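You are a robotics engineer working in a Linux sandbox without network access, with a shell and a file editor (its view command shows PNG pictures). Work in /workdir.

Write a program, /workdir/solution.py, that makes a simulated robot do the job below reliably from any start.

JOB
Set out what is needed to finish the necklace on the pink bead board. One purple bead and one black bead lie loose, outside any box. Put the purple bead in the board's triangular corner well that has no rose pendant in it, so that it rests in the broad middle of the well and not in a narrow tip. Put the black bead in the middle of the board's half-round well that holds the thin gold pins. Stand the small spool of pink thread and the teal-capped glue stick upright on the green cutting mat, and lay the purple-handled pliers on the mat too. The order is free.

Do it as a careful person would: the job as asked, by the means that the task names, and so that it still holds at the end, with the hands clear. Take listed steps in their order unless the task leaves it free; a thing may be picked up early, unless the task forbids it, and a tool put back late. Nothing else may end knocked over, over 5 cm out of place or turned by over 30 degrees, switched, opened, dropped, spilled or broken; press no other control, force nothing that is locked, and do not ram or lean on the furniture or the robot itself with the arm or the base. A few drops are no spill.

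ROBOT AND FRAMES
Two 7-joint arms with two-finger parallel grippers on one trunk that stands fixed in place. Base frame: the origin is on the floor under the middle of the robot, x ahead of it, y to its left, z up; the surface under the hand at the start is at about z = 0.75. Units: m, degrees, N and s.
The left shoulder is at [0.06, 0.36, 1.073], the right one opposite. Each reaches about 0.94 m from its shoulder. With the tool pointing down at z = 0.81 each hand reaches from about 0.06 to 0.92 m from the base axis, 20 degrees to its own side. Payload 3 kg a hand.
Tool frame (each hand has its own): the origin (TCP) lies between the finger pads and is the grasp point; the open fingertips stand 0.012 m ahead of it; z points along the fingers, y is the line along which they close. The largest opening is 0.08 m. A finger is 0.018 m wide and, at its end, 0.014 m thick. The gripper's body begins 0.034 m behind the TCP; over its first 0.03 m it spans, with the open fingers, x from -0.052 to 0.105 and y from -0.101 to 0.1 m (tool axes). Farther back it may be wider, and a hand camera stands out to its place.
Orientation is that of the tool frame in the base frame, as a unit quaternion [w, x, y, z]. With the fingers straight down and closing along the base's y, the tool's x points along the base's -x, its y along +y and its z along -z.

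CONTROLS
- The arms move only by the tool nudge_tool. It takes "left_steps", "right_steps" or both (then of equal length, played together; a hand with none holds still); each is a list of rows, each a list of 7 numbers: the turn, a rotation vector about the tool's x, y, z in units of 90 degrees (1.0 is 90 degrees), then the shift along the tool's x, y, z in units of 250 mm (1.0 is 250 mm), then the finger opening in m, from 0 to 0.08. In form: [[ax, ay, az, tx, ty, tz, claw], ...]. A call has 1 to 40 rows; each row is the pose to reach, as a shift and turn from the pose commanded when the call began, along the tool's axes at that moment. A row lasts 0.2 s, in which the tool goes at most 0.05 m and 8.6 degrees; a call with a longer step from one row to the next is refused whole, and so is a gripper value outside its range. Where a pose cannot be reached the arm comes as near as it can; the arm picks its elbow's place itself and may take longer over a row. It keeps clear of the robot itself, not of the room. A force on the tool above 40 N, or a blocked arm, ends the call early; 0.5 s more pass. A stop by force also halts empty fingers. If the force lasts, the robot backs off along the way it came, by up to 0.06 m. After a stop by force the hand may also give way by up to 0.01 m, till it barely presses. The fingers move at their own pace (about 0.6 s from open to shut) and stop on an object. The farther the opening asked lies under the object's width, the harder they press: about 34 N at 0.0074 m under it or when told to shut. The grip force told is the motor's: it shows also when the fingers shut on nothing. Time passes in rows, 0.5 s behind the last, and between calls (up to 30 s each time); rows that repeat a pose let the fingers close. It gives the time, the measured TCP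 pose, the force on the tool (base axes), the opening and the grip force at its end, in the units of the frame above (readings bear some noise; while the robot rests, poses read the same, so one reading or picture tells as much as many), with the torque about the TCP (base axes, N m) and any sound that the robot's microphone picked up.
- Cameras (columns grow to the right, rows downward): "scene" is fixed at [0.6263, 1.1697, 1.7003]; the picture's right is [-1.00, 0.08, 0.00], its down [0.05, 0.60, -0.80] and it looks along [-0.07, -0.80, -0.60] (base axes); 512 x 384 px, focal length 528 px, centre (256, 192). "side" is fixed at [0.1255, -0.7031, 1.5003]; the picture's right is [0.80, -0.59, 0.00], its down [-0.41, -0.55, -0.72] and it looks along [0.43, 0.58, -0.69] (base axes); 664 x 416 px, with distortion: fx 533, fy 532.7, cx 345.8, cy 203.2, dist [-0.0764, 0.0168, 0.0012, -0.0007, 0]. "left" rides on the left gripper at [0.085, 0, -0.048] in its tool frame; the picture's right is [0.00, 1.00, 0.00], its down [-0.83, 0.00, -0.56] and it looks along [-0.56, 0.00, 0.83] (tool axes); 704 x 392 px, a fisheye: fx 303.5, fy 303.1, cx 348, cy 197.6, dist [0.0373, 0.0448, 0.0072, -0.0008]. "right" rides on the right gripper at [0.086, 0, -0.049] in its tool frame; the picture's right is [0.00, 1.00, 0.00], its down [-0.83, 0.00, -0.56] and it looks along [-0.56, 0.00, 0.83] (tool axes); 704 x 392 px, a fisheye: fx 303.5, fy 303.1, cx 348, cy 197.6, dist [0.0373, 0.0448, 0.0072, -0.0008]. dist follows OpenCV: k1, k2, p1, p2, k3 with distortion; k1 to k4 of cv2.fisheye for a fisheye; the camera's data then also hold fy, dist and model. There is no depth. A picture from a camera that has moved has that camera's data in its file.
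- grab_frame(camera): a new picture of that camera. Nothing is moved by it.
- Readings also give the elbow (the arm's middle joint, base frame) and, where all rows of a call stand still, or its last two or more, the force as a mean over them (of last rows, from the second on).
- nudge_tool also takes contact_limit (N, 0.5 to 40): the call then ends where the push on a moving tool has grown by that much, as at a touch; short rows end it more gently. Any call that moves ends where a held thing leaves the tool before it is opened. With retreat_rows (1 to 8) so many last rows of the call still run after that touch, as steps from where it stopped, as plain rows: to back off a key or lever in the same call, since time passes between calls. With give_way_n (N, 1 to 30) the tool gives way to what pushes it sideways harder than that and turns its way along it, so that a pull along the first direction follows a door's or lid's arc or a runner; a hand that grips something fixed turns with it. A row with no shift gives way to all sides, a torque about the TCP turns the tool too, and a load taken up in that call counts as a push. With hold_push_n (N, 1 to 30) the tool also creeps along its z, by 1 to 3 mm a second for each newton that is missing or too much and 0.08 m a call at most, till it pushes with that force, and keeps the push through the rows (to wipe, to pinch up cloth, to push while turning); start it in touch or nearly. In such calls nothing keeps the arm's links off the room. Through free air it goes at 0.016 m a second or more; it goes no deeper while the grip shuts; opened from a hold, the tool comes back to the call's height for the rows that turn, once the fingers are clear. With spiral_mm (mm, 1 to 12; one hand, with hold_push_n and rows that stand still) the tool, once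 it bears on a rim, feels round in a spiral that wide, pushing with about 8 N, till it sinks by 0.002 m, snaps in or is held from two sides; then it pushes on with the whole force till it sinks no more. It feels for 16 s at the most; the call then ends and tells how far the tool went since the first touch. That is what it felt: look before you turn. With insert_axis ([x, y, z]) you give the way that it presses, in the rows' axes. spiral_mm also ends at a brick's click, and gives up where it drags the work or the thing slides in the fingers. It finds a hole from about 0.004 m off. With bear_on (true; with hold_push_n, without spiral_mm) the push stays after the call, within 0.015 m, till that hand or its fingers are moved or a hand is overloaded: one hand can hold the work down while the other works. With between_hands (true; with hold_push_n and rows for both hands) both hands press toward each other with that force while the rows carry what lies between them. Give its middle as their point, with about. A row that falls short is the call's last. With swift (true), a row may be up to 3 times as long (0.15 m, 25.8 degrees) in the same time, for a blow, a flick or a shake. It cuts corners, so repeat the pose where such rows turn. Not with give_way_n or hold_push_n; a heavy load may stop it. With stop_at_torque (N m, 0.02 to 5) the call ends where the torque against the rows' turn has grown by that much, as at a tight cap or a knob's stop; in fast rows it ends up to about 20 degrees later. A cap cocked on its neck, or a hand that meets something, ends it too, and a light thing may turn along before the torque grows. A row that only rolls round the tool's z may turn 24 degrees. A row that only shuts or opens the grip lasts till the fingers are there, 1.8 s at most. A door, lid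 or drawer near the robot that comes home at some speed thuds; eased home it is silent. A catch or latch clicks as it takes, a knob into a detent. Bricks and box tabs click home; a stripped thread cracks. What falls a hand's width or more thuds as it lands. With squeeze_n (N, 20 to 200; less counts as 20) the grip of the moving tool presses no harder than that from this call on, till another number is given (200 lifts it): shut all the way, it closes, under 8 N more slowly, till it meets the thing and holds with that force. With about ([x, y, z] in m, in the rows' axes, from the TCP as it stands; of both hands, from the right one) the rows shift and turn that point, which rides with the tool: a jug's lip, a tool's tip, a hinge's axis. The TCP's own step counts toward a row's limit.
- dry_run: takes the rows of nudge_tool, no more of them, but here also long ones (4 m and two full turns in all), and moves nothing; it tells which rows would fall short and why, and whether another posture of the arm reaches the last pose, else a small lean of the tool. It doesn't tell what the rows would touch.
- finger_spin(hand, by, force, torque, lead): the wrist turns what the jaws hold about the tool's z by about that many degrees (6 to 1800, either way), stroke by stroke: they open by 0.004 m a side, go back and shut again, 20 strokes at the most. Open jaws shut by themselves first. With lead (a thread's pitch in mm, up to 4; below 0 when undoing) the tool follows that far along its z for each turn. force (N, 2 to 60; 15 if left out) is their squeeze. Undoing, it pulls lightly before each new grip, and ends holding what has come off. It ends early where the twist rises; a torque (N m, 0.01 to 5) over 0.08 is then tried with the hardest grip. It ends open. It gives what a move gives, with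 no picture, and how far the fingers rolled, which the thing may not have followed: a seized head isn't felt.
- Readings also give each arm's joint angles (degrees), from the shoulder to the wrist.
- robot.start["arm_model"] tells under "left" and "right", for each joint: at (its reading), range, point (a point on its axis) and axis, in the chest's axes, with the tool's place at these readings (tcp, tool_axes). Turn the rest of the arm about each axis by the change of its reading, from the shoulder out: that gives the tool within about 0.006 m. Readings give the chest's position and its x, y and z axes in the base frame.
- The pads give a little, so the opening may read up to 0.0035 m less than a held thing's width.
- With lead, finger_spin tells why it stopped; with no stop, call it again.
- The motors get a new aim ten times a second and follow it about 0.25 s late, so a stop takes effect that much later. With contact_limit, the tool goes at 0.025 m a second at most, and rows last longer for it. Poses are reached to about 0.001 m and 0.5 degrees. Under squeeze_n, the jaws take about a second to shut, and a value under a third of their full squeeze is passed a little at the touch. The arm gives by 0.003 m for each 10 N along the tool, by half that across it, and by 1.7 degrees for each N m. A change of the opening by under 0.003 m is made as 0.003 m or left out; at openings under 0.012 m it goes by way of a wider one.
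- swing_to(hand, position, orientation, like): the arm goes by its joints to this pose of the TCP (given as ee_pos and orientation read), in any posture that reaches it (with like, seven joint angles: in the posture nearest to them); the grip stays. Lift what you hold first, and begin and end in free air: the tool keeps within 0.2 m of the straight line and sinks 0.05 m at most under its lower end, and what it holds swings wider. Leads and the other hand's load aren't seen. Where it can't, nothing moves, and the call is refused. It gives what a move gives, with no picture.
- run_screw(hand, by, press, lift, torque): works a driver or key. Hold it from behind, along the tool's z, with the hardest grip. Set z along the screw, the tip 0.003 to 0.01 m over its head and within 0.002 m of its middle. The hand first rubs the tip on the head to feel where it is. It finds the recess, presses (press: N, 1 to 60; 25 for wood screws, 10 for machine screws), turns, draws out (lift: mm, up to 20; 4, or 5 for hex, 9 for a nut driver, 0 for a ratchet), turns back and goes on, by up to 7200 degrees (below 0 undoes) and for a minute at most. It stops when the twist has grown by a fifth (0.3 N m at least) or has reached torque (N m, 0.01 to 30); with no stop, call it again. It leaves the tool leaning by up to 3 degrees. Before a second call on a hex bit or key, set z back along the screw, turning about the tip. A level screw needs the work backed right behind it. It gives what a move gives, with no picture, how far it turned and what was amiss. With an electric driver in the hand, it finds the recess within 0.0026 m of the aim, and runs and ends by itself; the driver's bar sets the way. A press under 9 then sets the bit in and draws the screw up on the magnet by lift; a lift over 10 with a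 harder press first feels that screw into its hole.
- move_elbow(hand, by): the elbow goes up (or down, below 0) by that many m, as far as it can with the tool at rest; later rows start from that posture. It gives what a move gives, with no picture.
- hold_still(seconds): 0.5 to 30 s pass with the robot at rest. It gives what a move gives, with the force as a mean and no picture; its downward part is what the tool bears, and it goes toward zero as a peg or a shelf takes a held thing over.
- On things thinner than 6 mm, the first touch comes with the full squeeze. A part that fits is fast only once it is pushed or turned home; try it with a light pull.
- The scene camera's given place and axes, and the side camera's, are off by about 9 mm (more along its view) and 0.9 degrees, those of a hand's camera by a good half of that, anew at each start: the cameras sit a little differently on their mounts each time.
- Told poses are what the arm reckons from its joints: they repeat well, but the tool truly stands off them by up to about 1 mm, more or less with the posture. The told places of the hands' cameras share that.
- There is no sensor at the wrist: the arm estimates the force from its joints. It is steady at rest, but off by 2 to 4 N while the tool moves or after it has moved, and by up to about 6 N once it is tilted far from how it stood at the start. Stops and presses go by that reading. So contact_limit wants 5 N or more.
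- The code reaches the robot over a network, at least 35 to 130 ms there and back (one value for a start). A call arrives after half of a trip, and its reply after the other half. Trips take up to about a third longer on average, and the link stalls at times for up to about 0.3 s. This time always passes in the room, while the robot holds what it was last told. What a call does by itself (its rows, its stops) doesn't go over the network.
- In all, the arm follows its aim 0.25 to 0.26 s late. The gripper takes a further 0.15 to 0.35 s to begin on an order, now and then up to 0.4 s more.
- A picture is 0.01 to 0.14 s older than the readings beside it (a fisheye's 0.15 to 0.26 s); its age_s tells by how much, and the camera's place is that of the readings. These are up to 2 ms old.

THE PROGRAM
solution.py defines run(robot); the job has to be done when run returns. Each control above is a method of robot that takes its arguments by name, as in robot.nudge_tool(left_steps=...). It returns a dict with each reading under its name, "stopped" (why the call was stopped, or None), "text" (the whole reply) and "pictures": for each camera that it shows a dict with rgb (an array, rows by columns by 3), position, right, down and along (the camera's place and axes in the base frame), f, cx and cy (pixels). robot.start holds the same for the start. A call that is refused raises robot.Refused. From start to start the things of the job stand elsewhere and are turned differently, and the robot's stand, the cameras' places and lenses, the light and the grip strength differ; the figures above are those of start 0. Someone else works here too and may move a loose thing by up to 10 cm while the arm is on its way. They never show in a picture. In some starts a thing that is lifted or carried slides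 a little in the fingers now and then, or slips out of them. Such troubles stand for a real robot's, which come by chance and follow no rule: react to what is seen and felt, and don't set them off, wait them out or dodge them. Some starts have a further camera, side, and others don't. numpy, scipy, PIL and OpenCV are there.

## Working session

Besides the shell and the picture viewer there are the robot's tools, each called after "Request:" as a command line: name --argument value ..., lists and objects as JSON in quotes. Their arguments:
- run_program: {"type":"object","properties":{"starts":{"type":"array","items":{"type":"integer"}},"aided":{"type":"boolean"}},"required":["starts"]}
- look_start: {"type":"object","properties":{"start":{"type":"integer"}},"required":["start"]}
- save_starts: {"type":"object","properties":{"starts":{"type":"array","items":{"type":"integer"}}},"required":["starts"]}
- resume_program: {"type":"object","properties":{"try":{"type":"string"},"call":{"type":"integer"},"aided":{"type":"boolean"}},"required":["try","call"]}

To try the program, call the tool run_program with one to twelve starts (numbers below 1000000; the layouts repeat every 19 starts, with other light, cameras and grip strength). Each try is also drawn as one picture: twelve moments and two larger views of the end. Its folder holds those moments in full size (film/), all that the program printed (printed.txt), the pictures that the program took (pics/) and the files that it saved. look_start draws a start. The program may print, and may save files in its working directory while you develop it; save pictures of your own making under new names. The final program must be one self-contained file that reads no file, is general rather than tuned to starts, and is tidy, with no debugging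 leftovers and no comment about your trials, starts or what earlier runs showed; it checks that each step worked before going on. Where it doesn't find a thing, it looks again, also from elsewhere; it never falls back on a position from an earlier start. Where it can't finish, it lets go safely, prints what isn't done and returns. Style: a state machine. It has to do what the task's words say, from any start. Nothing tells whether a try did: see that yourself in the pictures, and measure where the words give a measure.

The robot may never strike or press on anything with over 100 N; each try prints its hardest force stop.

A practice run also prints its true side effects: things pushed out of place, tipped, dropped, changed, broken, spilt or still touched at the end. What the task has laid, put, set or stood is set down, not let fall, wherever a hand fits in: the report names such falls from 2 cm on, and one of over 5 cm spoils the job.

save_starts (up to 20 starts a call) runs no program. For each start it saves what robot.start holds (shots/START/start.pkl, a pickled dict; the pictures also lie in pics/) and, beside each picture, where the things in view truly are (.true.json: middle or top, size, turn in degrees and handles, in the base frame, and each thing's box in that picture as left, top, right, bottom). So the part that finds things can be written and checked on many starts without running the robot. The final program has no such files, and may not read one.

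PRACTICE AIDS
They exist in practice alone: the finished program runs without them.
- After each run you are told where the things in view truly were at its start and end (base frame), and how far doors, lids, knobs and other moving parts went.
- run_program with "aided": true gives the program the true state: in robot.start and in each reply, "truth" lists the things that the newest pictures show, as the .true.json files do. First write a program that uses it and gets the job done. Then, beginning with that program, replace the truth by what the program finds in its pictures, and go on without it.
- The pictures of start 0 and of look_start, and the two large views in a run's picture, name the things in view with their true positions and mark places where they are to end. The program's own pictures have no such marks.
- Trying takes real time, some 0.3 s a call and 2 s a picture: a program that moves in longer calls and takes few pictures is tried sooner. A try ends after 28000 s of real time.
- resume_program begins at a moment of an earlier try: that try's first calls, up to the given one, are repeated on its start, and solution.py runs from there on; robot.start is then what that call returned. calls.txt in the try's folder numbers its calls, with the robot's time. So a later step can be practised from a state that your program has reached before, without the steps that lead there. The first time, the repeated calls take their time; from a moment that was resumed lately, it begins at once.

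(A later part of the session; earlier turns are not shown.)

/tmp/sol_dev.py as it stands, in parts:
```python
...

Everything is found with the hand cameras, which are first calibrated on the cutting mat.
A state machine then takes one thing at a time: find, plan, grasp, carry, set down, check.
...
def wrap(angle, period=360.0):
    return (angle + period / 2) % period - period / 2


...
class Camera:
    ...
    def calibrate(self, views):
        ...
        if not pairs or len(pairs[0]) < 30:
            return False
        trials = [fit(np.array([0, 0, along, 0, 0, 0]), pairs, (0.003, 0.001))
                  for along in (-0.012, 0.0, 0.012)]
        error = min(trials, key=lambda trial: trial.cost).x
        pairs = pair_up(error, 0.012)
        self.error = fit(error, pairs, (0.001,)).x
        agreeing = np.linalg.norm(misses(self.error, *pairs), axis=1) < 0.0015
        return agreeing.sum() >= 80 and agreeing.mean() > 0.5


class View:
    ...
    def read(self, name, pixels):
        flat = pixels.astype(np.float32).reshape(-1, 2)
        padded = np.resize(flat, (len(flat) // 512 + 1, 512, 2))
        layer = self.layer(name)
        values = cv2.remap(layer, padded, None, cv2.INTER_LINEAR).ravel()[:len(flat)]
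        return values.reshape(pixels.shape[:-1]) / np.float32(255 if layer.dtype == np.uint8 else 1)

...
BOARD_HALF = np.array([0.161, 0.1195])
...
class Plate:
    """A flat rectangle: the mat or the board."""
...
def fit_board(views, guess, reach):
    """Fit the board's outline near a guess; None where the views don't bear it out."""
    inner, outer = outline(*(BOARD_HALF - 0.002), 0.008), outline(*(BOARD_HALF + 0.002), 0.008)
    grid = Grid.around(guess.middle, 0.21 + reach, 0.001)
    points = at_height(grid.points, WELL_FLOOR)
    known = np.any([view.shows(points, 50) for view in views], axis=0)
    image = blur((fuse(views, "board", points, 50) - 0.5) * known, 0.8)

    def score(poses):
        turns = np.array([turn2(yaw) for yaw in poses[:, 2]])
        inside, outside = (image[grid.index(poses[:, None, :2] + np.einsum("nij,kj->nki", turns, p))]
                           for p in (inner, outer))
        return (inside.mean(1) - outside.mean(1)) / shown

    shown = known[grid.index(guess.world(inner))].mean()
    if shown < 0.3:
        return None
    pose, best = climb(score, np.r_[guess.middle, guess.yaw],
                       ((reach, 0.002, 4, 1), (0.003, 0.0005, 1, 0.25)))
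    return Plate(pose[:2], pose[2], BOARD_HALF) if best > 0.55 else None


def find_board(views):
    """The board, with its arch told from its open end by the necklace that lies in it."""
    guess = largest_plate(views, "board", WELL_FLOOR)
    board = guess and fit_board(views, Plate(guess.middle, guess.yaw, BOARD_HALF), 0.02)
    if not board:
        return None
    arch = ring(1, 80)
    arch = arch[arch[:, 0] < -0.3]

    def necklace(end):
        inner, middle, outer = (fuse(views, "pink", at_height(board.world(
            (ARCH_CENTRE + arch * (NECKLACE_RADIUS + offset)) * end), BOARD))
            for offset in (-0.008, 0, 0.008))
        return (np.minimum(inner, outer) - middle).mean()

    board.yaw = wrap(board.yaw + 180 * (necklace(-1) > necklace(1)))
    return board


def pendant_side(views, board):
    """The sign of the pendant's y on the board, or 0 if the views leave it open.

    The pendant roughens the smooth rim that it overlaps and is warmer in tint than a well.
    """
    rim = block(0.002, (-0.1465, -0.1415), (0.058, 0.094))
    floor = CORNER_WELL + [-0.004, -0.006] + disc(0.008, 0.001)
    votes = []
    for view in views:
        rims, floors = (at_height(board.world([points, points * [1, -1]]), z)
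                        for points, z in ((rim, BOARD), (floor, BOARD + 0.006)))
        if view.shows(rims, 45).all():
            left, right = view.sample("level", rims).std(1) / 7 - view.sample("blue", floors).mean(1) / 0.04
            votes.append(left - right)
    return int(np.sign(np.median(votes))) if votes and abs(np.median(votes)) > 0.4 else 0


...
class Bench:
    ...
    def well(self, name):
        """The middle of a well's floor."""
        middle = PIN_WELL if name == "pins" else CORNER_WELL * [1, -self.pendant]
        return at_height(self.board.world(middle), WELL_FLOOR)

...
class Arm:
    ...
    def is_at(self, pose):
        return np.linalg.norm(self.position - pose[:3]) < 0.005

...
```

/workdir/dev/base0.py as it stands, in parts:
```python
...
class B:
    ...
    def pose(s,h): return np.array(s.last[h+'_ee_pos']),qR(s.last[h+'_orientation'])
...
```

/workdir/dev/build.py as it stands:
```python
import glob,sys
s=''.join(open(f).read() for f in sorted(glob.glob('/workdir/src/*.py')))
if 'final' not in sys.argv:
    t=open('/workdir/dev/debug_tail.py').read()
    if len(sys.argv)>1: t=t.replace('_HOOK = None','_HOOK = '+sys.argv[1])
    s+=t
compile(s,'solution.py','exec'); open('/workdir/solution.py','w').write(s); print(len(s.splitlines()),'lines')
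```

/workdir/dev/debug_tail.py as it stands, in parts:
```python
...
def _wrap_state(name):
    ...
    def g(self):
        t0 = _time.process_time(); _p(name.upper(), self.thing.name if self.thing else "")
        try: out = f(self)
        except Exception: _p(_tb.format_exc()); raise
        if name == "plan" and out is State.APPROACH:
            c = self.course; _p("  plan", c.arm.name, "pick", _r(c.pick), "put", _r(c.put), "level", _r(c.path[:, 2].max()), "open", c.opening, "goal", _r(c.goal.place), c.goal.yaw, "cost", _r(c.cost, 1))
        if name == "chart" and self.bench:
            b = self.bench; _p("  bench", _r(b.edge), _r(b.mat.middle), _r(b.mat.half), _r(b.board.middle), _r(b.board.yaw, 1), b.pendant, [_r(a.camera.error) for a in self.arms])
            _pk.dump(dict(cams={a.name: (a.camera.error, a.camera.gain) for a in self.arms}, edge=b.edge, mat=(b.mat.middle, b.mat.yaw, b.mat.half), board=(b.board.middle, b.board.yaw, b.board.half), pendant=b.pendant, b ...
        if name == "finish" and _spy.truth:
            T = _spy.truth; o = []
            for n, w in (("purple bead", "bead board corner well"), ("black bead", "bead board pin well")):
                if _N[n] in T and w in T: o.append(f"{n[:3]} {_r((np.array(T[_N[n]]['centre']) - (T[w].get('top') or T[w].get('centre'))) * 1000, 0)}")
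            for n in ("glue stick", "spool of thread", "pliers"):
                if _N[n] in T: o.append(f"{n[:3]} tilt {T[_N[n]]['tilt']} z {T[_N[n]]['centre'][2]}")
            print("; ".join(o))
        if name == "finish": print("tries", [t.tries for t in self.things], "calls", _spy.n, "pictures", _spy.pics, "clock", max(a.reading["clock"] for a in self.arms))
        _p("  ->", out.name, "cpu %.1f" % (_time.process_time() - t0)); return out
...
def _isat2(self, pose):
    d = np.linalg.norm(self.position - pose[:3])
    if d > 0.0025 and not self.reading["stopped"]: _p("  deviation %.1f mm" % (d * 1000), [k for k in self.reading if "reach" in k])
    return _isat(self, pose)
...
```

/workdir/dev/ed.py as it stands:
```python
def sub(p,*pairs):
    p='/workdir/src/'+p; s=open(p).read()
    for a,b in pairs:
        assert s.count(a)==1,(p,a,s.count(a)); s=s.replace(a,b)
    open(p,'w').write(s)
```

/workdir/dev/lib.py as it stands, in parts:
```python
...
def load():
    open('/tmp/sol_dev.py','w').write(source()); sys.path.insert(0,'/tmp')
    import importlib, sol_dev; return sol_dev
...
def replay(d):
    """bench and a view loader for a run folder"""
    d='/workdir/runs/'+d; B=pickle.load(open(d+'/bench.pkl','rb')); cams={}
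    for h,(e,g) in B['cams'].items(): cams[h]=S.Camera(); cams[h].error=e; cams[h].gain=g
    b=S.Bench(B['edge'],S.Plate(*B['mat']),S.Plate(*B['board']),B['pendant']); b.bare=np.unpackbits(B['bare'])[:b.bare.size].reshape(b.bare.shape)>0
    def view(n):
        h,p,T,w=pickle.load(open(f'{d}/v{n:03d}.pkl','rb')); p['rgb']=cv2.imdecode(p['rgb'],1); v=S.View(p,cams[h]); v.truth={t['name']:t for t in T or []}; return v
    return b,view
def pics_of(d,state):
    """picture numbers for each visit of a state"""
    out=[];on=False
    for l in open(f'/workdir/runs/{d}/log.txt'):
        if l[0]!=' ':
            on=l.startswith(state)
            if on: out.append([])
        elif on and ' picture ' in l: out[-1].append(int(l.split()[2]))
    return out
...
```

```bash
cd /workdir/dev; python - <<'E'
from ed import sub
sub('30_cam.py',('agreeing.mean() > 0.5','agreeing.mean() > 0.3'))
sub('70_arm.py',('pose[:3]) < 0.005','pose[:3]) < 0.008'))
E
cat > t_margin.py <<'E'
from lib import *
import re
src=open('/tmp/sol_dev.py').read()
src=src.replace("    return Plate(pose[:2], pose[2], BOARD_HALF) if best","    LOG['fit']=round(best,2)\n    return Plate(pose[:2], pose[2], BOARD_HALF) if best")
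src=src.replace("    board.yaw = wrap(board.yaw + 180","    LOG['neck']=(round(float(necklace(1)),2),round(float(necklace(-1)),2))\n    board.yaw = wrap(board.yaw + 180")
src=src.replace("    return int(np.sign(np.median(votes)))","    LOG['pend']=np.round(votes,1).tolist()\n    return int(np.sign(np.median(votes)))")
M=types.ModuleType('m'); sys.modules['m']=M; M.LOG={}; exec(src,M.__dict__)
for d in sys.argv[1:]:
    d=os.path.basename(d)
    try: b,view=replay(d)
    except Exception: continue
    ns=sum(pics_of(d,'SURVEY')[:1],[])+pics_of(d,'CHART')[-1]; V=[view(n) for n in ns]
    bd=M.find_board(V); M.pendant_side(V[-2:],bd)
    T={}; [T.update(v.truth) for v in V]
    m=np.array(T['cutting mat']['centre'][:2]); pw=np.array(T['bead board pin well']['top'][:2])
    L=open(f'/workdir/runs/{d}/log.txt').read(); sc={}
    for n,s in re.findall(r'spot (\w+).*?, ([\d.]+)\) ',L): sc[n[:3]]=min(sc.get(n[:3],1),float(s))
    print(d[4:],M.LOG['fit'],M.LOG['neck'],M.LOG['pend'],'edge %.3f'%(b.edge-m[0]),'matfront %.0f'%((b.mat.middle[0]-b.mat.half.min()-m[0]+.225)*1000),'maty %.0f %.3f'%((b.mat.middle[1]-m[1])*1000,b.mat.half.max()),'well',((b.well('pins')[:2]-pw)*1000).round().astype(int),*sc.values(),flush=True)
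E
python t_margin.py ../runs/01[016]_start* ../runs/013_start4[0134] ../runs/012_start42
```

```text
start10 0.8 (0.6, -0.09) [1.7999999523162842, 1.600000023841858] edge -0.498 matfront -0 maty -0 0.309 well [ 0 -1] 0.97 0.95 0.99 1 1
start11 0.83 (0.59, -0.08) [2.0, 1.2999999523162842] edge -0.498 matfront -0 maty -1 0.309 well [0 0] 0.98 0.92 0.96 1 1
start13 0.77 (0.8, -0.05) [2.200000047683716, 1.7000000476837158] edge -0.499 matfront -0 maty -0 0.310 well [0 0] 0.98 0.87 0.98 1 1
start15 0.81 (0.65, -0.08) [2.0, 1.7999999523162842] edge -0.497 matfront -0 maty -0 0.310 well [-1  1] 0.97 0.94 0.99 1 1
start16 0.72 (-0.0, -0.35) [1.7999999523162842, 1.2000000476837158] edge -0.498 matfront -1 maty -1 0.310 well [0 0] 0.93 0.93 0.98 1 1
start17 0.81 (0.78, -0.05) [1.7999999523162842, 1.5] edge -0.498 matfront -1 maty 0 0.310 well [-1  1] 0.98 0.89 0.99 1 1
start18 0.68 (0.75, -0.08) [1.600000023841858, 1.100000023841858] edge -0.499 matfront -0 maty -0 0.310 well [-1  1] 0.96 0.95 0.81 1 1
start3 0.83 (0.64, -0.06) [1.899999976158142, 1.5] edge -0.498 matfront -0 maty -0 0.308 well [ 0 -1] 0.99 0.93 1 1 1
start4 0.84 (0.42, -0.11) [1.7000000476837158, 1.399999976158142] edge -0.497 matfront 0 maty -1 0.309 well [-1 -1] 0.94 0.91 0.9 1 1
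start9 0.87 (0.55, -0.12) [2.0999999046325684, 1.7999999523162842] edge -0.497 matfront 0 maty -0 0.309 well [0 0] 0.98 0.77 0.96 1 1
start10 0.78 (0.67, -0.06) [1.899999976158142, 1.600000023841858] edge -0.498 matfront -0 maty -0 0.309 well [0 0] 0.97 0.91 0.98 1 1
start12 0.81 (0.63, -0.05) [2.0, 1.5] edge -0.498 matfront -0 maty -1 0.309 well [-1  0] 0.99 0.89 0.96 1 1
start15 0.82 (0.62, -0.08) [2.0, 1.7999999523162842] edge -0.497 matfront -0 maty -1 0.310 well [-1  1] 0.96 0.91 0.97 1 1
start21 0.76 (0.75, -0.06) [2.200000047683716, 1.7999999523162842] edge -0.497 matfront 1 maty -1 0.310 well [1 1] 0.99 0.92 0.98 1 1
start22 0.79 (0.61, -0.07) [2.0, 1.600000023841858] edge -0.498 matfront -1 maty 0 0.310 well [-1  0] 0.98 0.94 0.97 1 1
start37 0.84 (0.64, -0.04) [1.7999999523162842, 1.2000000476837158] edge -0.497 matfront -1 maty -2 0.309 well [-1 -2] 0.95 0.95 0.97 1 1
start8 0.9 (0.73, -0.06) [2.4000000953674316, 2.0] edge -0.498 matfront -2 maty 0 0.309 well [-2  1] 0.99 0.92 0.98 1 1
start45 0.75 (0.58, -0.07) [1.7000000476837158, 1.5] edge -0.499 matfront -1 maty -2 0.310 well [-2 -2] 0.92 0.9 0.93 1 1
start46 0.86 (0.67, -0.05) [2.0, 1.600000023841858] edge -0.498 matfront -0 maty -1 0.310 well [ 0 -1] 0.96 0.92 0.94 1 1
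start47 0.84 (0.61, -0.11) [1.600000023841858, 1.2000000476837158] edge -0.497 matfront 0 maty -0 0.308 well [0 0] 0.96 0.95 1 0.75
start48 0.82 (0.6, -0.12) [1.7999999523162842, 1.7000000476837158] edge -0.495 matfront 1 maty -1 0.309 well [1 0] 0.92 0.92 0.95 1 1
start49 0.84 (0.67, -0.05) [1.899999976158142, 1.399999976158142] edge -0.498 matfront -1 maty -1 0.309 well [-1  0] 0.99 0.91 0.97 1 0.96
start50 0.71 (0.44, -0.17) [1.899999976158142, 1.5] edge -0.498 matfront -0 maty 0 0.310 well [-1  1] 0.96 0.9 0.94 1 1
start51 0.77 (0.7, -0.15) [2.4000000953674316, 1.5] edge -0.499 matfront -0 maty 1 0.309 well [0 0] 0.99 0.87 0.97 1 1
start40 0.79 (0.68, -0.1) [2.4000000953674316, 1.7999999523162842] edge -0.497 matfront -0 maty 1 0.309 well [0 1] 0.97 0.89 0.92 0.94 1
start41 0.81 (0.52, -0.2) [1.899999976158142, 1.7000000476837158] edge -0.498 matfront -1 maty 0 0.310 well [-1  1] 0.98 0.92 0.95 1 1
start43 0.79 (0.6, -0.12) [1.899999976158142, 1.2999999523162842] edge -0.497 matfront -0 maty -1 0.309 well [0 0] 0.98 0.9 0.84 0.99 1
start44 0.82 (0.54, -0.13) [1.899999976158142, 1.399999976158142] edge -0.498 matfront -1 maty -1 0.309 well [-1 -1] 0.99 0.93 0.99 1 1
start42 0.84 (0.39, -0.26) [1.2999999523162842, 0.8999999761581421] edge -0.500 matfront 0 maty -1 0.309 well [-1 -1] 0.9 0.91 0.89 1 0.99
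```

```bash
cd /workdir/dev; sed -i 's/if d > 0.0025 and/if d > 0.0045 and/' debug_tail.py; python build.py
```

```text
1655 lines
```

Request:
run_program --starts '[47,52,53,54,55,56,57]' --aided true

```text
start 47: the program ran to its end; ended at 380 s after 208 calls; force stops 0; side effects: none; picture: runs/017_start47/film.png
truly, at the start (base frame, m): 8 mm purple pearl bead middle [0.612, -0.112, 0.754], turned -40.0 degrees; bead board corner well top [0.744, -0.042, 0.755], turned -90.0 degrees; 8 mm black pearl bead middle [0.437, -0.11, 0.754], turned 150.0 degrees; bead board pin well top [0.813, 0.042, 0.755], turned -90.0 degrees; thread spool middle [0.514, 0.206, 0.771], turned 91.0 degrees; cutting mat middle [0.868, 0.05, 0.751], turned -90.0 degrees; glue stick middle [0.56, 0.25, 0.79], turned -90.0 degrees; pliers middle [0.692, -0.374, 0.758], turned 165.0 degrees; glue stick cap middle [0.56, 0.25, 0.831], turned -90.0 degrees; rose pendant middle [0.73, 0.115, 0.769], turned -90.0 degrees; beading line spool middle [0.821, 0.266, 0.773], turned -90.0 degrees; ruler middle [0.8, -0.48, 0.751], turned 2.0 degrees; teaspoon middle [0.74, -0.55, 0.757], turned -5.0 degrees; bead organiser lid middle [0.91, -0.217, 0.777], turned to -0.0 degrees (shut 0.0, open 110.0); 4 mm silver ring lid middle [0.869, 0.223, 0.767], turned to -0.0 degrees (shut 0.0, open 105.0); 4 mm gold ring lid middle [0.869, 0.191, 0.767], turned to -0.0 degrees (shut 0.0, open 105.0)
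truly, at the end (base frame, m): bead board corner well top [0.744, -0.042, 0.755], turned -90.0 degrees; bead board pin well top [0.813, 0.042, 0.755], turned -90.0 degrees; thread spool middle [0.68, 0.191, 0.774], turned 72.0 degrees; cutting mat middle [0.868, 0.05, 0.751], turned -90.0 degrees; glue stick middle [0.7, 0.321, 0.793], turned -90.0 degrees; pliers middle [0.753, -0.18, 0.761], turned 29.0 degrees; glue stick cap middle [0.7, 0.321, 0.834], turned -90.0 degrees
truly, parts that move: bead organiser lid turns from 0 (shut) to 110 (open) degrees: -0 at the start, -0 to -0 on the way, -0 at the end; 4 mm silver ring lid turns from 0 (shut) to 105 (open) degrees: -0 at the start, -0 to -0 on the way, -0 at the end; 4 mm gold ring lid turns from 0 (shut) to 105 (open) degrees: -0 at the start, -0 to -0 on the way, -0 at the end; 5 mm gold ring lid turns from 0 (shut) to 105 (open) degrees: -0 at the start, -0 to -0 on the way, -0 at the end; 5 mm silver ring lid turns from 0 (shut) to 105 (open) degrees: -0 at the start, -0 to -0 on the way, -0 at the end; 6 mm gold ring lid turns from 0 (shut) to 105 (open) degrees: -0 at the start, -0 to -0 on the way, -0 at the end; 6 mm silver ring lid turns from 0 (shut) to 105 (open) degrees: -0 at the start, -0 to -0 on the way, -0 at the end; 7 mm silver ring lid turns from 0 (shut) to 105 (open) degrees: -0 at the start, -0 to -0 on the way, -0 at the end
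pur [-1.0, -2.0, 4.0]; bla [1.0, -2.0, 4.0]; glu tilt 0 z 0.793; spo tilt 0 z 0.774; pli tilt 1 z 0.761
tries [1, 2, 1, 1, 1] calls 208 pictures 56 clock 379.9

start 52: the program ran to its end; ended at 367 s after 185 calls; force stops 0; side effects: none; picture: runs/017_start52/film.png
truly, at the start (base frame, m): 8 mm purple pearl bead middle [0.544, -0.285, 0.754], turned 105.0 degrees; bead board corner well top [0.744, -0.092, 0.755], turned -90.0 degrees; 8 mm black pearl bead middle [0.456, -0.183, 0.754], turned 88.0 degrees; bead board pin well top [0.813, -0.007, 0.755], turned -90.0 degrees; thread spool middle [0.52, -0.025, 0.771], turned 7.0 degrees; cutting mat middle [0.868, 0.0, 0.751], turned -90.0 degrees; glue stick middle [0.56, 0.2, 0.79], turned -90.0 degrees; pliers middle [0.425, -0.342, 0.758], turned -89.0 degrees; glue stick cap middle [0.56, 0.2, 0.831], turned -90.0 degrees; rose pendant middle [0.73, 0.066, 0.769], turned -90.0 degrees; beading line spool middle [0.821, 0.216, 0.773], turned -90.0 degrees; 4 mm gold ring lid middle [0.869, 0.141, 0.767], turned to -0.0 degrees (shut 0.0, open 105.0); 4 mm silver ring lid middle [0.869, 0.173, 0.767], turned to -0.0 degrees (shut 0.0, open 105.0); 5 mm gold ring lid middle [0.89, 0.14, 0.767], turned to -0.0 degrees (shut 0.0, open 105.0); 5 mm silver ring lid middle [0.889, 0.174, 0.767], turned to -0.0 degrees (shut 0.0, open 105.0)
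truly, at the end (base frame, m): bead board corner well top [0.744, -0.092, 0.755], turned -90.0 degrees; bead board pin well top [0.813, -0.007, 0.755], turned -90.0 degrees; thread spool middle [0.67, 0.03, 0.774], turned 3.0 degrees; cutting mat middle [0.868, 0.0, 0.751], turned -90.0 degrees; glue stick middle [0.68, 0.2, 0.793], turned -91.0 degrees; pliers middle [0.757, -0.228, 0.761], turned 29.0 degrees
truly, parts that move: 4 mm gold ring lid turns from 0 (shut) to 105 (open) degrees: -0 at the start, -0 to -0 on the way, -0 at the end; 4 mm silver ring lid turns from 0 (shut) to 105 (open) degrees: -0 at the start, -0 to -0 on the way, -0 at the end; 5 mm gold ring lid turns from 0 (shut) to 105 (open) degrees: -0 at the start, -0 to -0 on the way, -0 at the end; 5 mm silver ring lid turns from 0 (shut) to 105 (open) degrees: -0 at the start, -0 to -0 on the way, -0 at the end; bead organiser lid turns from 0 (shut) to 110 (open) degrees: -0 at the start, -0 to -0 on the way, -0 at the end; 6 mm silver ring lid turns from 0 (shut) to 105 (open) degrees: -0 at the start, -0 to -0 on the way, -0 at the end; 6 mm gold ring lid turns from 0 (shut) to 105 (open) degrees: -0 at the start, -0 to -0 on the way, -0 at the end; 7 mm gold ring lid turns from 0 (shut) to 105 (open) degrees: -0 at the start, -0 to -0 on the way, -0 at the end
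pur [0.0, -1.0, 4.0]; bla [-2.0, -2.0, 4.0]; glu tilt 0 z 0.793; spo tilt 0 z 0.774; pli tilt 1 z 0.761
tries [1, 1, 1, 1, 1] calls 185 pictures 51 clock 367.0

start 53: the program ran to its end; ended at 353 s after 181 calls; force stops 0; side effects: none; picture: runs/017_start53/film.png
truly, at the start (base frame, m): 8 mm purple pearl bead middle [0.455, -0.158, 0.754], turned -34.0 degrees; bead board corner well top [0.744, 0.008, 0.755], turned -90.0 degrees; 8 mm black pearl bead middle [0.441, -0.058, 0.754], turned 77.0 degrees; bead board pin well top [0.813, 0.093, 0.755], turned -90.0 degrees; thread spool middle [0.508, 0.103, 0.771], turned -32.0 degrees; cutting mat middle [0.868, 0.1, 0.751], turned -90.0 degrees; glue stick middle [0.56, 0.3, 0.79], turned -90.0 degrees; pliers middle [0.547, -0.305, 0.758], turned -53.0 degrees; glue stick cap middle [0.56, 0.3, 0.831], turned -90.0 degrees; rose pendant middle [0.73, 0.166, 0.769], turned -90.0 degrees; beading line spool middle [0.821, 0.316, 0.773], turned -90.0 degrees; 4 mm silver ring lid middle [0.869, 0.273, 0.767], turned to -0.0 degrees (shut 0.0, open 105.0); 4 mm gold ring lid middle [0.869, 0.241, 0.767], turned to -0.0 degrees (shut 0.0, open 105.0); 5 mm silver ring lid middle [0.889, 0.274, 0.767], turned to -0.0 degrees (shut 0.0, open 105.0); 5 mm gold ring lid middle [0.89, 0.24, 0.767], turned to -0.0 degrees (shut 0.0, open 105.0); bead design board middle [0.866, 0.093, 0.759], turned -90.0 degrees
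truly, at the end (base frame, m): bead board corner well top [0.744, 0.008, 0.755], turned -90.0 degrees; bead board pin well top [0.813, 0.093, 0.755], turned -90.0 degrees; thread spool middle [0.671, 0.17, 0.774], turned -32.0 degrees; cutting mat middle [0.868, 0.1, 0.751], turned -90.0 degrees; glue stick middle [0.68, 0.329, 0.793], turned -90.0 degrees; pliers middle [0.73, -0.13, 0.761], turned -45.0 degrees; glue stick cap middle [0.68, 0.329, 0.834], turned -90.0 degrees
truly, parts that move: 4 mm silver ring lid turns from 0 (shut) to 105 (open) degrees: -0 at the start, -0 to -0 on the way, -0 at the end; 4 mm gold ring lid turns from 0 (shut) to 105 (open) degrees: -0 at the start, -0 to -0 on the way, -0 at the end; 5 mm silver ring lid turns from 0 (shut) to 105 (open) degrees: -0 at the start, -0 to -0 on the way, -0 at the end; 5 mm gold ring lid turns from 0 (shut) to 105 (open) degrees: -0 at the start, -0 to -0 on the way, -0 at the end; bead organiser lid turns from 0 (shut) to 110 (open) degrees: -0 at the start, -0 to -0 on the way, -0 at the end; kitchen scale tare button slides from 0 (shut) to 2 (open) mm: -0 at the start, -0 to -0 on the way, -0 at the end; 6 mm silver ring lid turns from 0 (shut) to 105 (open) degrees: -0 at the start, -0 to -0 on the way, -0 at the end
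pur [1.0, -1.0, 4.0]; bla [-2.0, 0.0, 4.0]; glu tilt 0 z 0.793; spo tilt 0 z 0.774; pli tilt 1 z 0.761
tries [1, 1, 1, 1, 1] calls 181 pictures 51 clock 353.3

start 54: the program ran to its end; ended at 375 s after 197 calls; force stops 0; side effects: none; picture: runs/017_start54/film.png
truly, at the start (base frame, m): 8 mm purple pearl bead middle [0.404, -0.059, 0.754], turned -150.0 degrees; bead board corner well top [0.694, 0.008, 0.755], turned -90.0 degrees; 8 mm black pearl bead middle [0.384, -0.259, 0.754], turned 43.0 degrees; bead board pin well top [0.763, 0.092, 0.755], turned -90.0 degrees; thread spool middle [0.432, 0.012, 0.771], turned -165.0 degrees; cutting mat middle [0.818, 0.1, 0.751], turned -90.0 degrees; glue stick middle [0.51, 0.3, 0.79], turned -90.0 degrees; pliers middle [0.584, -0.28, 0.758], turned -147.0 degrees; glue stick cap middle [0.51, 0.3, 0.831], turned -90.0 degrees; rose pendant middle [0.68, 0.165, 0.769], turned -90.0 degrees; beading line spool middle [0.771, 0.316, 0.773], turned -90.0 degrees; ruler middle [0.75, -0.43, 0.751], turned 2.0 degrees; teaspoon middle [0.69, -0.5, 0.757], turned -5.0 degrees; 4 mm gold ring lid middle [0.819, 0.241, 0.767], turned to -0.0 degrees (shut 0.0, open 105.0); 4 mm silver ring lid middle [0.819, 0.273, 0.767], turned to -0.0 degrees (shut 0.0, open 105.0); bead organiser lid middle [0.86, -0.167, 0.777], turned to -0.0 degrees (shut 0.0, open 110.0)
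truly, at the end (base frame, m): bead board corner well top [0.694, 0.008, 0.755], turned -90.0 degrees; bead board pin well top [0.763, 0.092, 0.755], turned -90.0 degrees; thread spool middle [0.619, 0.13, 0.774], turned -164.0 degrees; cutting mat middle [0.818, 0.1, 0.751], turned -90.0 degrees; glue stick middle [0.63, 0.329, 0.793], turned -90.0 degrees; pliers middle [0.681, -0.133, 0.761], turned -46.0 degrees; glue stick cap middle [0.63, 0.329, 0.834], turned -90.0 degrees; teaspoon middle [0.69, -0.5, 0.757], turned -5.0 degrees; microfibre cloth middle [0.708, 0.633, 0.753], its own corners [[0.603, 0.731, 0.754], [0.608, 0.534, 0.753], [0.806, 0.538, 0.753], [0.802, 0.735, 0.754]], 100% lying open
truly, parts that move: 4 mm gold ring lid turns from 0 (shut) to 105 (open) degrees: -0 at the start, -0 to -0 on the way, -0 at the end; 4 mm silver ring lid turns from 0 (shut) to 105 (open) degrees: -0 at the start, -0 to -0 on the way, -0 at the end; bead organiser lid turns from 0 (shut) to 110 (open) degrees: -0 at the start, -0 to -0 on the way, -0 at the end; kitchen scale tare button slides from 0 (shut) to 2 (open) mm: -0 at the start, -0 to -0 on the way, -0 at the end; 5 mm gold ring lid turns from 0 (shut) to 105 (open) degrees: -0 at the start, -0 to -0 on the way, -0 at the end; 6 mm gold ring lid turns from 0 (shut) to 105 (open) degrees: -0 at the start, -0 to -0 on the way, -0 at the end; 5 mm silver ring lid turns from 0 (shut) to 105 (open) degrees: -0 at the start, -0 to -0 on the way, -0 at the end; 6 mm silver ring lid turns from 0 (shut) to 105 (open) degrees: -0 at the start, -0 to -0 on the way, -0 at the end
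pur [1.0, 1.0, 4.0]; bla [-2.0, 2.0, 4.0]; glu tilt 0 z 0.793; spo tilt 0 z 0.774; pli tilt 1 z 0.761
tries [1, 2, 1, 1, 1] calls 197 pictures 56 clock 374.5

start 55: the program ran to its end; ended at 327 s after 178 calls; force stops 0; side effects: none; picture: runs/017_start55/film.png
truly, at the start (base frame, m): 8 mm purple pearl bead middle [0.449, -0.13, 0.754], turned -51.0 degrees; bead board corner well top [0.694, -0.042, 0.755], turned -90.0 degrees; 8 mm black pearl bead middle [0.4, -0.242, 0.754], turned -142.0 degrees; bead board pin well top [0.763, 0.042, 0.755], turned -90.0 degrees; thread spool middle [0.42, 0.096, 0.771], turned 135.0 degrees; cutting mat middle [0.818, 0.05, 0.751], turned -90.0 degrees; glue stick middle [0.51, 0.25, 0.79], turned -90.0 degrees; pliers middle [0.503, -0.464, 0.758], turned -20.0 degrees; glue stick cap middle [0.51, 0.25, 0.831], turned -90.0 degrees; rose pendant middle [0.68, 0.115, 0.769], turned -90.0 degrees; beading line spool middle [0.771, 0.266, 0.773], turned -90.0 degrees
truly, at the end (base frame, m): bead board corner well top [0.694, -0.042, 0.755], turned -90.0 degrees; bead board pin well top [0.763, 0.042, 0.755], turned -90.0 degrees; thread spool middle [0.621, 0.079, 0.774], turned 135.0 degrees; cutting mat middle [0.818, 0.05, 0.751], turned -90.0 degrees; glue stick middle [0.631, 0.231, 0.793], turned -90.0 degrees; pliers middle [0.705, -0.18, 0.761], turned 29.0 degrees; microfibre cloth middle [0.708, 0.583, 0.753], its own corners [[0.603, 0.681, 0.754], [0.608, 0.484, 0.753], [0.806, 0.488, 0.753], [0.802, 0.685, 0.754]], 100% lying open; teaspoon middle [0.69, -0.55, 0.757], turned -5.0 degrees
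truly, parts that move: bead organiser lid turns from 0 (shut) to 110 (open) degrees: -0 at the start, -0 to -0 on the way, -0 at the end; 4 mm gold ring lid turns from 0 (shut) to 105 (open) degrees: -0 at the start, -0 to -0 on the way, -0 at the end; 5 mm gold ring lid turns from 0 (shut) to 105 (open) degrees: -0 at the start, -0 to -0 on the way, -0 at the end; 4 mm silver ring lid turns from 0 (shut) to 105 (open) degrees: -0 at the start, -0 to -0 on the way, -0 at the end; 6 mm gold ring lid turns from 0 (shut) to 105 (open) degrees: -0 at the start, -0 to -0 on the way, -0 at the end; 5 mm silver ring lid turns from 0 (shut) to 105 (open) degrees: -0 at the start, -0 to -0 on the way, -0 at the end; 6 mm silver ring lid turns from 0 (shut) to 105 (open) degrees: -0 at the start, -0 to -0 on the way, -0 at the end; kitchen scale tare button slides from 0 (shut) to 2 (open) mm: -0 at the start, -0 to -0 on the way, -0 at the end
pur [0.0, -2.0, 4.0]; bla [-2.0, 1.0, 4.0]; glu tilt 0 z 0.793; spo tilt 0 z 0.774; pli tilt 1 z 0.761
tries [1, 1, 1, 1, 1] calls 178 pictures 51 clock 327.3

start 56: the program ran to its end; ended at 364 s after 201 calls; force stops 0; side effects: none; picture: runs/017_start56/film.png
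truly, at the start (base frame, m): 8 mm purple pearl bead middle [0.46, 0.114, 0.754], turned -169.0 degrees; bead board corner well top [0.644, 0.008, 0.755], turned -90.0 degrees; 8 mm black pearl bead middle [0.585, -0.225, 0.754], turned -136.0 degrees; bead board pin well top [0.713, 0.093, 0.755], turned -90.0 degrees; thread spool middle [0.427, 0.226, 0.771], turned -21.0 degrees; cutting mat middle [0.768, 0.1, 0.751], turned -90.0 degrees; glue stick middle [0.46, 0.3, 0.79], turned -90.0 degrees; pliers middle [0.409, -0.351, 0.758], turned 168.0 degrees; glue stick cap middle [0.46, 0.3, 0.831], turned -90.0 degrees; rose pendant middle [0.63, 0.166, 0.769], turned -90.0 degrees; beading line spool middle [0.721, 0.316, 0.773], turned -90.0 degrees; 4 mm silver ring lid middle [0.769, 0.273, 0.767], turned to -0.0 degrees (shut 0.0, open 105.0); 4 mm gold ring lid middle [0.769, 0.241, 0.767], turned to -0.0 degrees (shut 0.0, open 105.0); 5 mm silver ring lid middle [0.789, 0.274, 0.767], turned to -0.0 degrees (shut 0.0, open 105.0); 5 mm gold ring lid middle [0.79, 0.24, 0.767], turned to -0.0 degrees (shut 0.0, open 105.0); bead organiser lid middle [0.81, -0.167, 0.777], turned to -0.0 degrees (shut 0.0, open 110.0)
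truly, at the end (base frame, m): 8 mm purple pearl bead middle [0.643, 0.006, 0.759], turned -109.0 degrees; bead board corner well top [0.644, 0.008, 0.755], turned -90.0 degrees; 8 mm black pearl bead middle [0.711, 0.088, 0.759], turned -73.0 degrees; bead board pin well top [0.713, 0.092, 0.755], turned -90.0 degrees; thread spool middle [0.581, 0.241, 0.774], turned -5.0 degrees; cutting mat middle [0.768, 0.1, 0.751], turned -90.0 degrees; glue stick middle [0.591, 0.37, 0.793], turned -90.0 degrees; pliers middle [0.629, -0.1, 0.761], turned 135.0 degrees; glue stick cap middle [0.591, 0.37, 0.834], turned -90.0 degrees; kitchen scale tare button middle [0.609, -0.746, 0.769], slid to -0.0 (shut 0.0, open 0.002); teaspoon middle [0.64, -0.5, 0.757], turned -5.0 degrees; microfibre cloth middle [0.658, 0.633, 0.753], its own corners [[0.553, 0.731, 0.754], [0.557, 0.534, 0.753], [0.756, 0.538, 0.753], [0.751, 0.735, 0.754]], 100% lying open; ruler middle [0.7, -0.43, 0.751], turned 2.0 degrees; kitchen scale middle [0.7, -0.7, 0.759], turned -96.0 degrees
truly, parts that move: 4 mm silver ring lid turns from 0 (shut) to 105 (open) degrees: -0 at the start, -0 to -0 on the way, -0 at the end; 4 mm gold ring lid turns from 0 (shut) to 105 (open) degrees: -0 at the start, -0 to -0 on the way, -0 at the end; 5 mm silver ring lid turns from 0 (shut) to 105 (open) degrees: -0 at the start, -0 to -0 on the way, -0 at the end; 5 mm gold ring lid turns from 0 (shut) to 105 (open) degrees: -0 at the start, -0 to -0 on the way, -0 at the end; bead organiser lid turns from 0 (shut) to 110 (open) degrees: -0 at the start, -0 to -0 on the way, -0 at the end; kitchen scale tare button slides from 0 (shut) to 2 (open) mm: -0 at the start, -0 to -0 on the way, -0 at the end; 6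 mm silver ring lid turns from 0 (shut) to 105 (open) degrees: -0 at the start, -0 to -0 on the way, -0 at the end; 6 mm gold ring lid turns from 0 (shut) to 105 (open) degrees: -0 at the start, -0 to -0 on the way, -0 at the end
pur [-1.0, -2.0, 4.0]; bla [-2.0, -4.0, 4.0]; glu tilt 0 z 0.793; spo tilt 0 z 0.774; pli tilt 1 z 0.761
tries [1, 1, 2, 1, 1] calls 201 pictures 56 clock 364.4

start 57: the program ran to its end; ended at 442 s after 224 calls; force stops 0; side effects: none; picture: runs/017_start57/film.png
truly, at the start (base frame, m): 8 mm purple pearl bead middle [0.353, -0.181, 0.754], turned -4.0 degrees; bead board corner well top [0.644, -0.042, 0.755], turned -90.0 degrees; bead board pin well top [0.713, 0.042, 0.755], turned -90.0 degrees; thread spool middle [0.296, 0.18, 0.771], turned 97.0 degrees; cutting mat middle [0.768, 0.05, 0.751], turned -90.0 degrees; glue stick middle [0.46, 0.25, 0.79], turned -90.0 degrees; pliers middle [0.37, -0.068, 0.758], turned 119.0 degrees; glue stick cap middle [0.46, 0.25, 0.831], turned -90.0 degrees; rose pendant middle [0.63, 0.115, 0.769], turned -90.0 degrees; bead organiser lid middle [0.81, -0.217, 0.777], turned to -0.0 degrees (shut 0.0, open 110.0); bead organiser box middle [0.81, -0.218, 0.764], turned -89.0 degrees; beading line spool middle [0.721, 0.266, 0.773], turned -90.0 degrees; ruler middle [0.7, -0.48, 0.751], turned 2.0 degrees; 4 mm gold ring lid middle [0.769, 0.191, 0.767], turned to -0.0 degrees (shut 0.0, open 105.0); 4 mm silver ring lid middle [0.769, 0.223, 0.767], turned to -0.0 degrees (shut 0.0, open 105.0); teaspoon middle [0.64, -0.55, 0.757], turned -5.0 degrees
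truly, at the end (base frame, m): bead board corner well top [0.644, -0.042, 0.755], turned -90.0 degrees; bead board pin well top [0.713, 0.043, 0.755], turned -90.0 degrees; thread spool middle [0.571, 0.08, 0.774], turned 97.0 degrees; cutting mat middle [0.768, 0.05, 0.751], turned -90.0 degrees; glue stick middle [0.581, 0.23, 0.793], turned -90.0 degrees; pliers middle [0.62, -0.147, 0.761], turned 121.0 degrees; microfibre cloth middle [0.658, 0.583, 0.753], its own corners [[0.553, 0.681, 0.754], [0.558, 0.484, 0.753], [0.756, 0.488, 0.753], [0.752, 0.685, 0.754]], 100% lying open; teaspoon middle [0.64, -0.55, 0.757], turned -5.0 degrees; kitchen scale tare button middle [0.609, -0.796, 0.769], slid to -0.0 (shut 0.0, open 0.002); gift box middle [0.64, 0.75, 0.764], turned -84.0 degrees; glue stick cap middle [0.581, 0.23, 0.834], turned -90.0 degrees; ruler middle [0.7, -0.48, 0.751], turned 2.0 degrees
truly, parts that move: bead organiser lid turns from 0 (shut) to 110 (open) degrees: -0 at the start, -0 to -0 on the way, -0 at the end; 4 mm gold ring lid turns from 0 (shut) to 105 (open) degrees: -0 at the start, -0 to -0 on the way, -0 at the end; 4 mm silver ring lid turns from 0 (shut) to 105 (open) degrees: -0 at the start, -0 to -0 on the way, -0 at the end; 5 mm gold ring lid turns from 0 (shut) to 105 (open) degrees: -0 at the start, -0 to -0 on the way, -0 at the end; 6 mm gold ring lid turns from 0 (shut) to 105 (open) degrees: -0 at the start, -0 to -0 on the way, -0 at the end; kitchen scale tare button slides from 0 (shut) to 2 (open) mm: -0 at the start, -0 to -0 on the way, -0 at the end; 5 mm silver ring lid turns from 0 (shut) to 105 (open) degrees: -0 at the start, -0 to -0 on the way, -0 at the end; 6 mm silver ring lid turns from 0 (shut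) to 105 (open) degrees: -0 at the start, -0 to -0 on the way, -0 at the end
pur [0.0, 0.0, 4.0]; bla [1.0, -2.0, 4.0]; glu tilt 0 z 0.793; spo tilt 0 z 0.774; pli tilt 1 z 0.761
tries [1, 1, 2, 1, 2] calls 224 pictures 61 clock 442.4
```

```bash
cd /workdir/dev; python brief.py 017 | cut -c1-200
```

```text
== 017_start47 pur [-1.0, -2.0, 4.0]; bla [1.0, -2.0, 4.0]; glu tilt 0 z 0.793; spo tilt 0 z 0.774; pli tilt 1 z 0.761 | tries [1, 2, 1, 1, 1] calls 208 pictures 56 clock 379.9
   L135 CARRY pliers #73 t=141.7 r n=19 [0.7524, -0.1712, 0.7809] w 0.0 F [2.1, -0.7, 1.8] J [18, 52, -4, 82, 4, 45, -17]  stopped in row 18 (right hand): the held thing left the tool; the commanded p
   L136 CARRY pliers slide [1.5, -8.0, 7.9] 1 -> [10.5, -21.3, 20.0] 1
   L139 CARRY pliers -> CHOOSE cpu 0.0
   L234 CARRY spool of thread slide [2.2, 1.0, 3.6] 0 -> [2.0, 0.2, 8.4] 0
   L390 REVIEW black bead deviation 5.7 mm []
   L396 REVIEW black bead deviation 5.0 mm []
== 017_start52 pur [0.0, -1.0, 4.0]; bla [-2.0, -2.0, 4.0]; glu tilt 0 z 0.793; spo tilt 0 z 0.774; pli tilt 1 z 0.761 | tries [1, 1, 1, 1, 1] calls 185 pictures 51 clock 367.0
   L192 CARRY spool of thread slide [0.3, 0.5, 4.4] 0 -> [-0.7, 0.1, 8.3] 0
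== 017_start53 pur [1.0, -1.0, 4.0]; bla [-2.0, 0.0, 4.0]; glu tilt 0 z 0.793; spo tilt 0 z 0.774; pli tilt 1 z 0.761 | tries [1, 1, 1, 1, 1] calls 181 pictures 51 clock 353.3
== 017_start54 pur [1.0, 1.0, 4.0]; bla [-2.0, 2.0, 4.0]; glu tilt 0 z 0.793; spo tilt 0 z 0.774; pli tilt 1 z 0.761 | tries [1, 2, 1, 1, 1] calls 197 pictures 56 clock 374.5
   L120 GRASP pliers -> CHOOSE cpu 0.0
   L382 REVIEW black bead deviation 4.8 mm []
   L389 REVIEW black bead deviation 4.6 mm []
== 017_start55 pur [0.0, -2.0, 4.0]; bla [-2.0, 1.0, 4.0]; glu tilt 0 z 0.793; spo tilt 0 z 0.774; pli tilt 1 z 0.761 | tries [1, 1, 1, 1, 1] calls 178 pictures 51 clock 327.3
== 017_start56 pur [-1.0, -2.0, 4.0]; bla [-2.0, -4.0, 4.0]; glu tilt 0 z 0.793; spo tilt 0 z 0.774; pli tilt 1 z 0.761 | tries [1, 1, 2, 1, 1] calls 201 pictures 56 clock 364.4
   L184 GRASP spool of thread -> CHOOSE cpu 0.0
== 017_start57 pur [0.0, 0.0, 4.0]; bla [1.0, -2.0, 4.0]; glu tilt 0 z 0.793; spo tilt 0 z 0.774; pli tilt 1 z 0.761 | tries [1, 1, 2, 1, 2] calls 224 pictures 61 clock 442.4
   L171 APPROACH spool of thread truth thread spool [0.297, 0.091, 0.771] yaw 97.0 tilt 0
   L174 APPROACH spool of thread -> CHOOSE cpu 0.1
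   L416 CHECK black bead deviation 4.6 mm []
```

```bash
cd /workdir && ls && ls runs | tail -20 && python dev/brief.py 017 | head -80
```

```text
dev
pics
runs
shots
solution.py
src
start0
view
013_start41
013_start43
013_start44
013_start45
014_start45
015_start45
016_start45
016_start46
016_start47
016_start48
016_start49
016_start50
016_start51
017_start47
017_start52
017_start53
017_start54
017_start55
017_start56
017_start57
== 017_start47 pur [-1.0, -2.0, 4.0]; bla [1.0, -2.0, 4.0]; glu tilt 0 z 0.793; spo tilt 0 z 0.774; pli tilt 1 z 0.761 | tries [1, 2, 1, 1, 1] calls 208 pictures 56 clock 379.9
   L135 CARRY pliers #73 t=141.7 r n=19 [0.7524, -0.1712, 0.7809] w 0.0 F [2.1, -0.7, 1.8] J [18, 52, -4, 82, 4, 45, -17]  stopped in row 18 (right hand): the held thing left the tool; the commanded pose is now the measured one
   L136 CARRY pliers slide [1.5, -8.0, 7.9] 1 -> [10.5, -21.3, 20.0] 1
   L139 CARRY pliers -> CHOOSE cpu 0.0
   L234 CARRY spool of thread slide [2.2, 1.0, 3.6] 0 -> [2.0, 0.2, 8.4] 0
   L390 REVIEW black bead deviation 5.7 mm []
   L396 REVIEW black bead deviation 5.0 mm []
== 017_start52 pur [0.0, -1.0, 4.0]; bla [-2.0, -2.0, 4.0]; glu tilt 0 z 0.793; spo tilt 0 z 0.774; pli tilt 1 z 0.761 | tries [1, 1, 1, 1, 1] calls 185 pictures 51 clock 367.0
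   L192 CARRY spool of thread slide [0.3, 0.5, 4.4] 0 -> [-0.7, 0.1, 8.3] 0
== 017_start53 pur [1.0, -1.0, 4.0]; bla [-2.0, 0.0, 4.0]; glu tilt 0 z 0.793; spo tilt 0 z 0.774; pli tilt 1 z 0.761 | tries [1, 1, 1, 1, 1] calls 181 pictures 51 clock 353.3
== 017_start54 pur [1.0, 1.0, 4.0]; bla [-2.0, 2.0, 4.0]; glu tilt 0 z 0.793; spo tilt 0 z 0.774; pli tilt 1 z 0.761 | tries [1, 2, 1, 1, 1] calls 197 pictures 56 clock 374.5
   L120 GRASP pliers -> CHOOSE cpu 0.0
   L382 REVIEW black bead deviation 4.8 mm []
   L389 REVIEW black bead deviation 4.6 mm []
== 017_start55 pur [0.0, -2.0, 4.0]; bla [-2.0, 1.0, 4.0]; glu tilt 0 z 0.793; spo tilt 0 z 0.774; pli tilt 1 z 0.761 | tries [1, 1, 1, 1, 1] calls 178 pictures 51 clock 327.3
== 017_start56 pur [-1.0, -2.0, 4.0]; bla [-2.0, -4.0, 4.0]; glu tilt 0 z 0.793; spo tilt 0 z 0.774; pli tilt 1 z 0.761 | tries [1, 1, 2, 1, 1] calls 201 pictures 56 clock 364.4
   L184 GRASP spool of thread -> CHOOSE cpu 0.0
== 017_start57 pur [0.0, 0.0, 4.0]; bla [1.0, -2.0, 4.0]; glu tilt 0 z 0.793; spo tilt 0 z 0.774; pli tilt 1 z 0.761 | tries [1, 1, 2, 1, 2] calls 224 pictures 61 clock 442.4
   L171 APPROACH spool of thread truth thread spool [0.297, 0.091, 0.771] yaw 97.0 tilt 0
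   L174 APPROACH spool of thread -> CHOOSE cpu 0.1
   L416 CHECK black bead deviation 4.6 mm []
```

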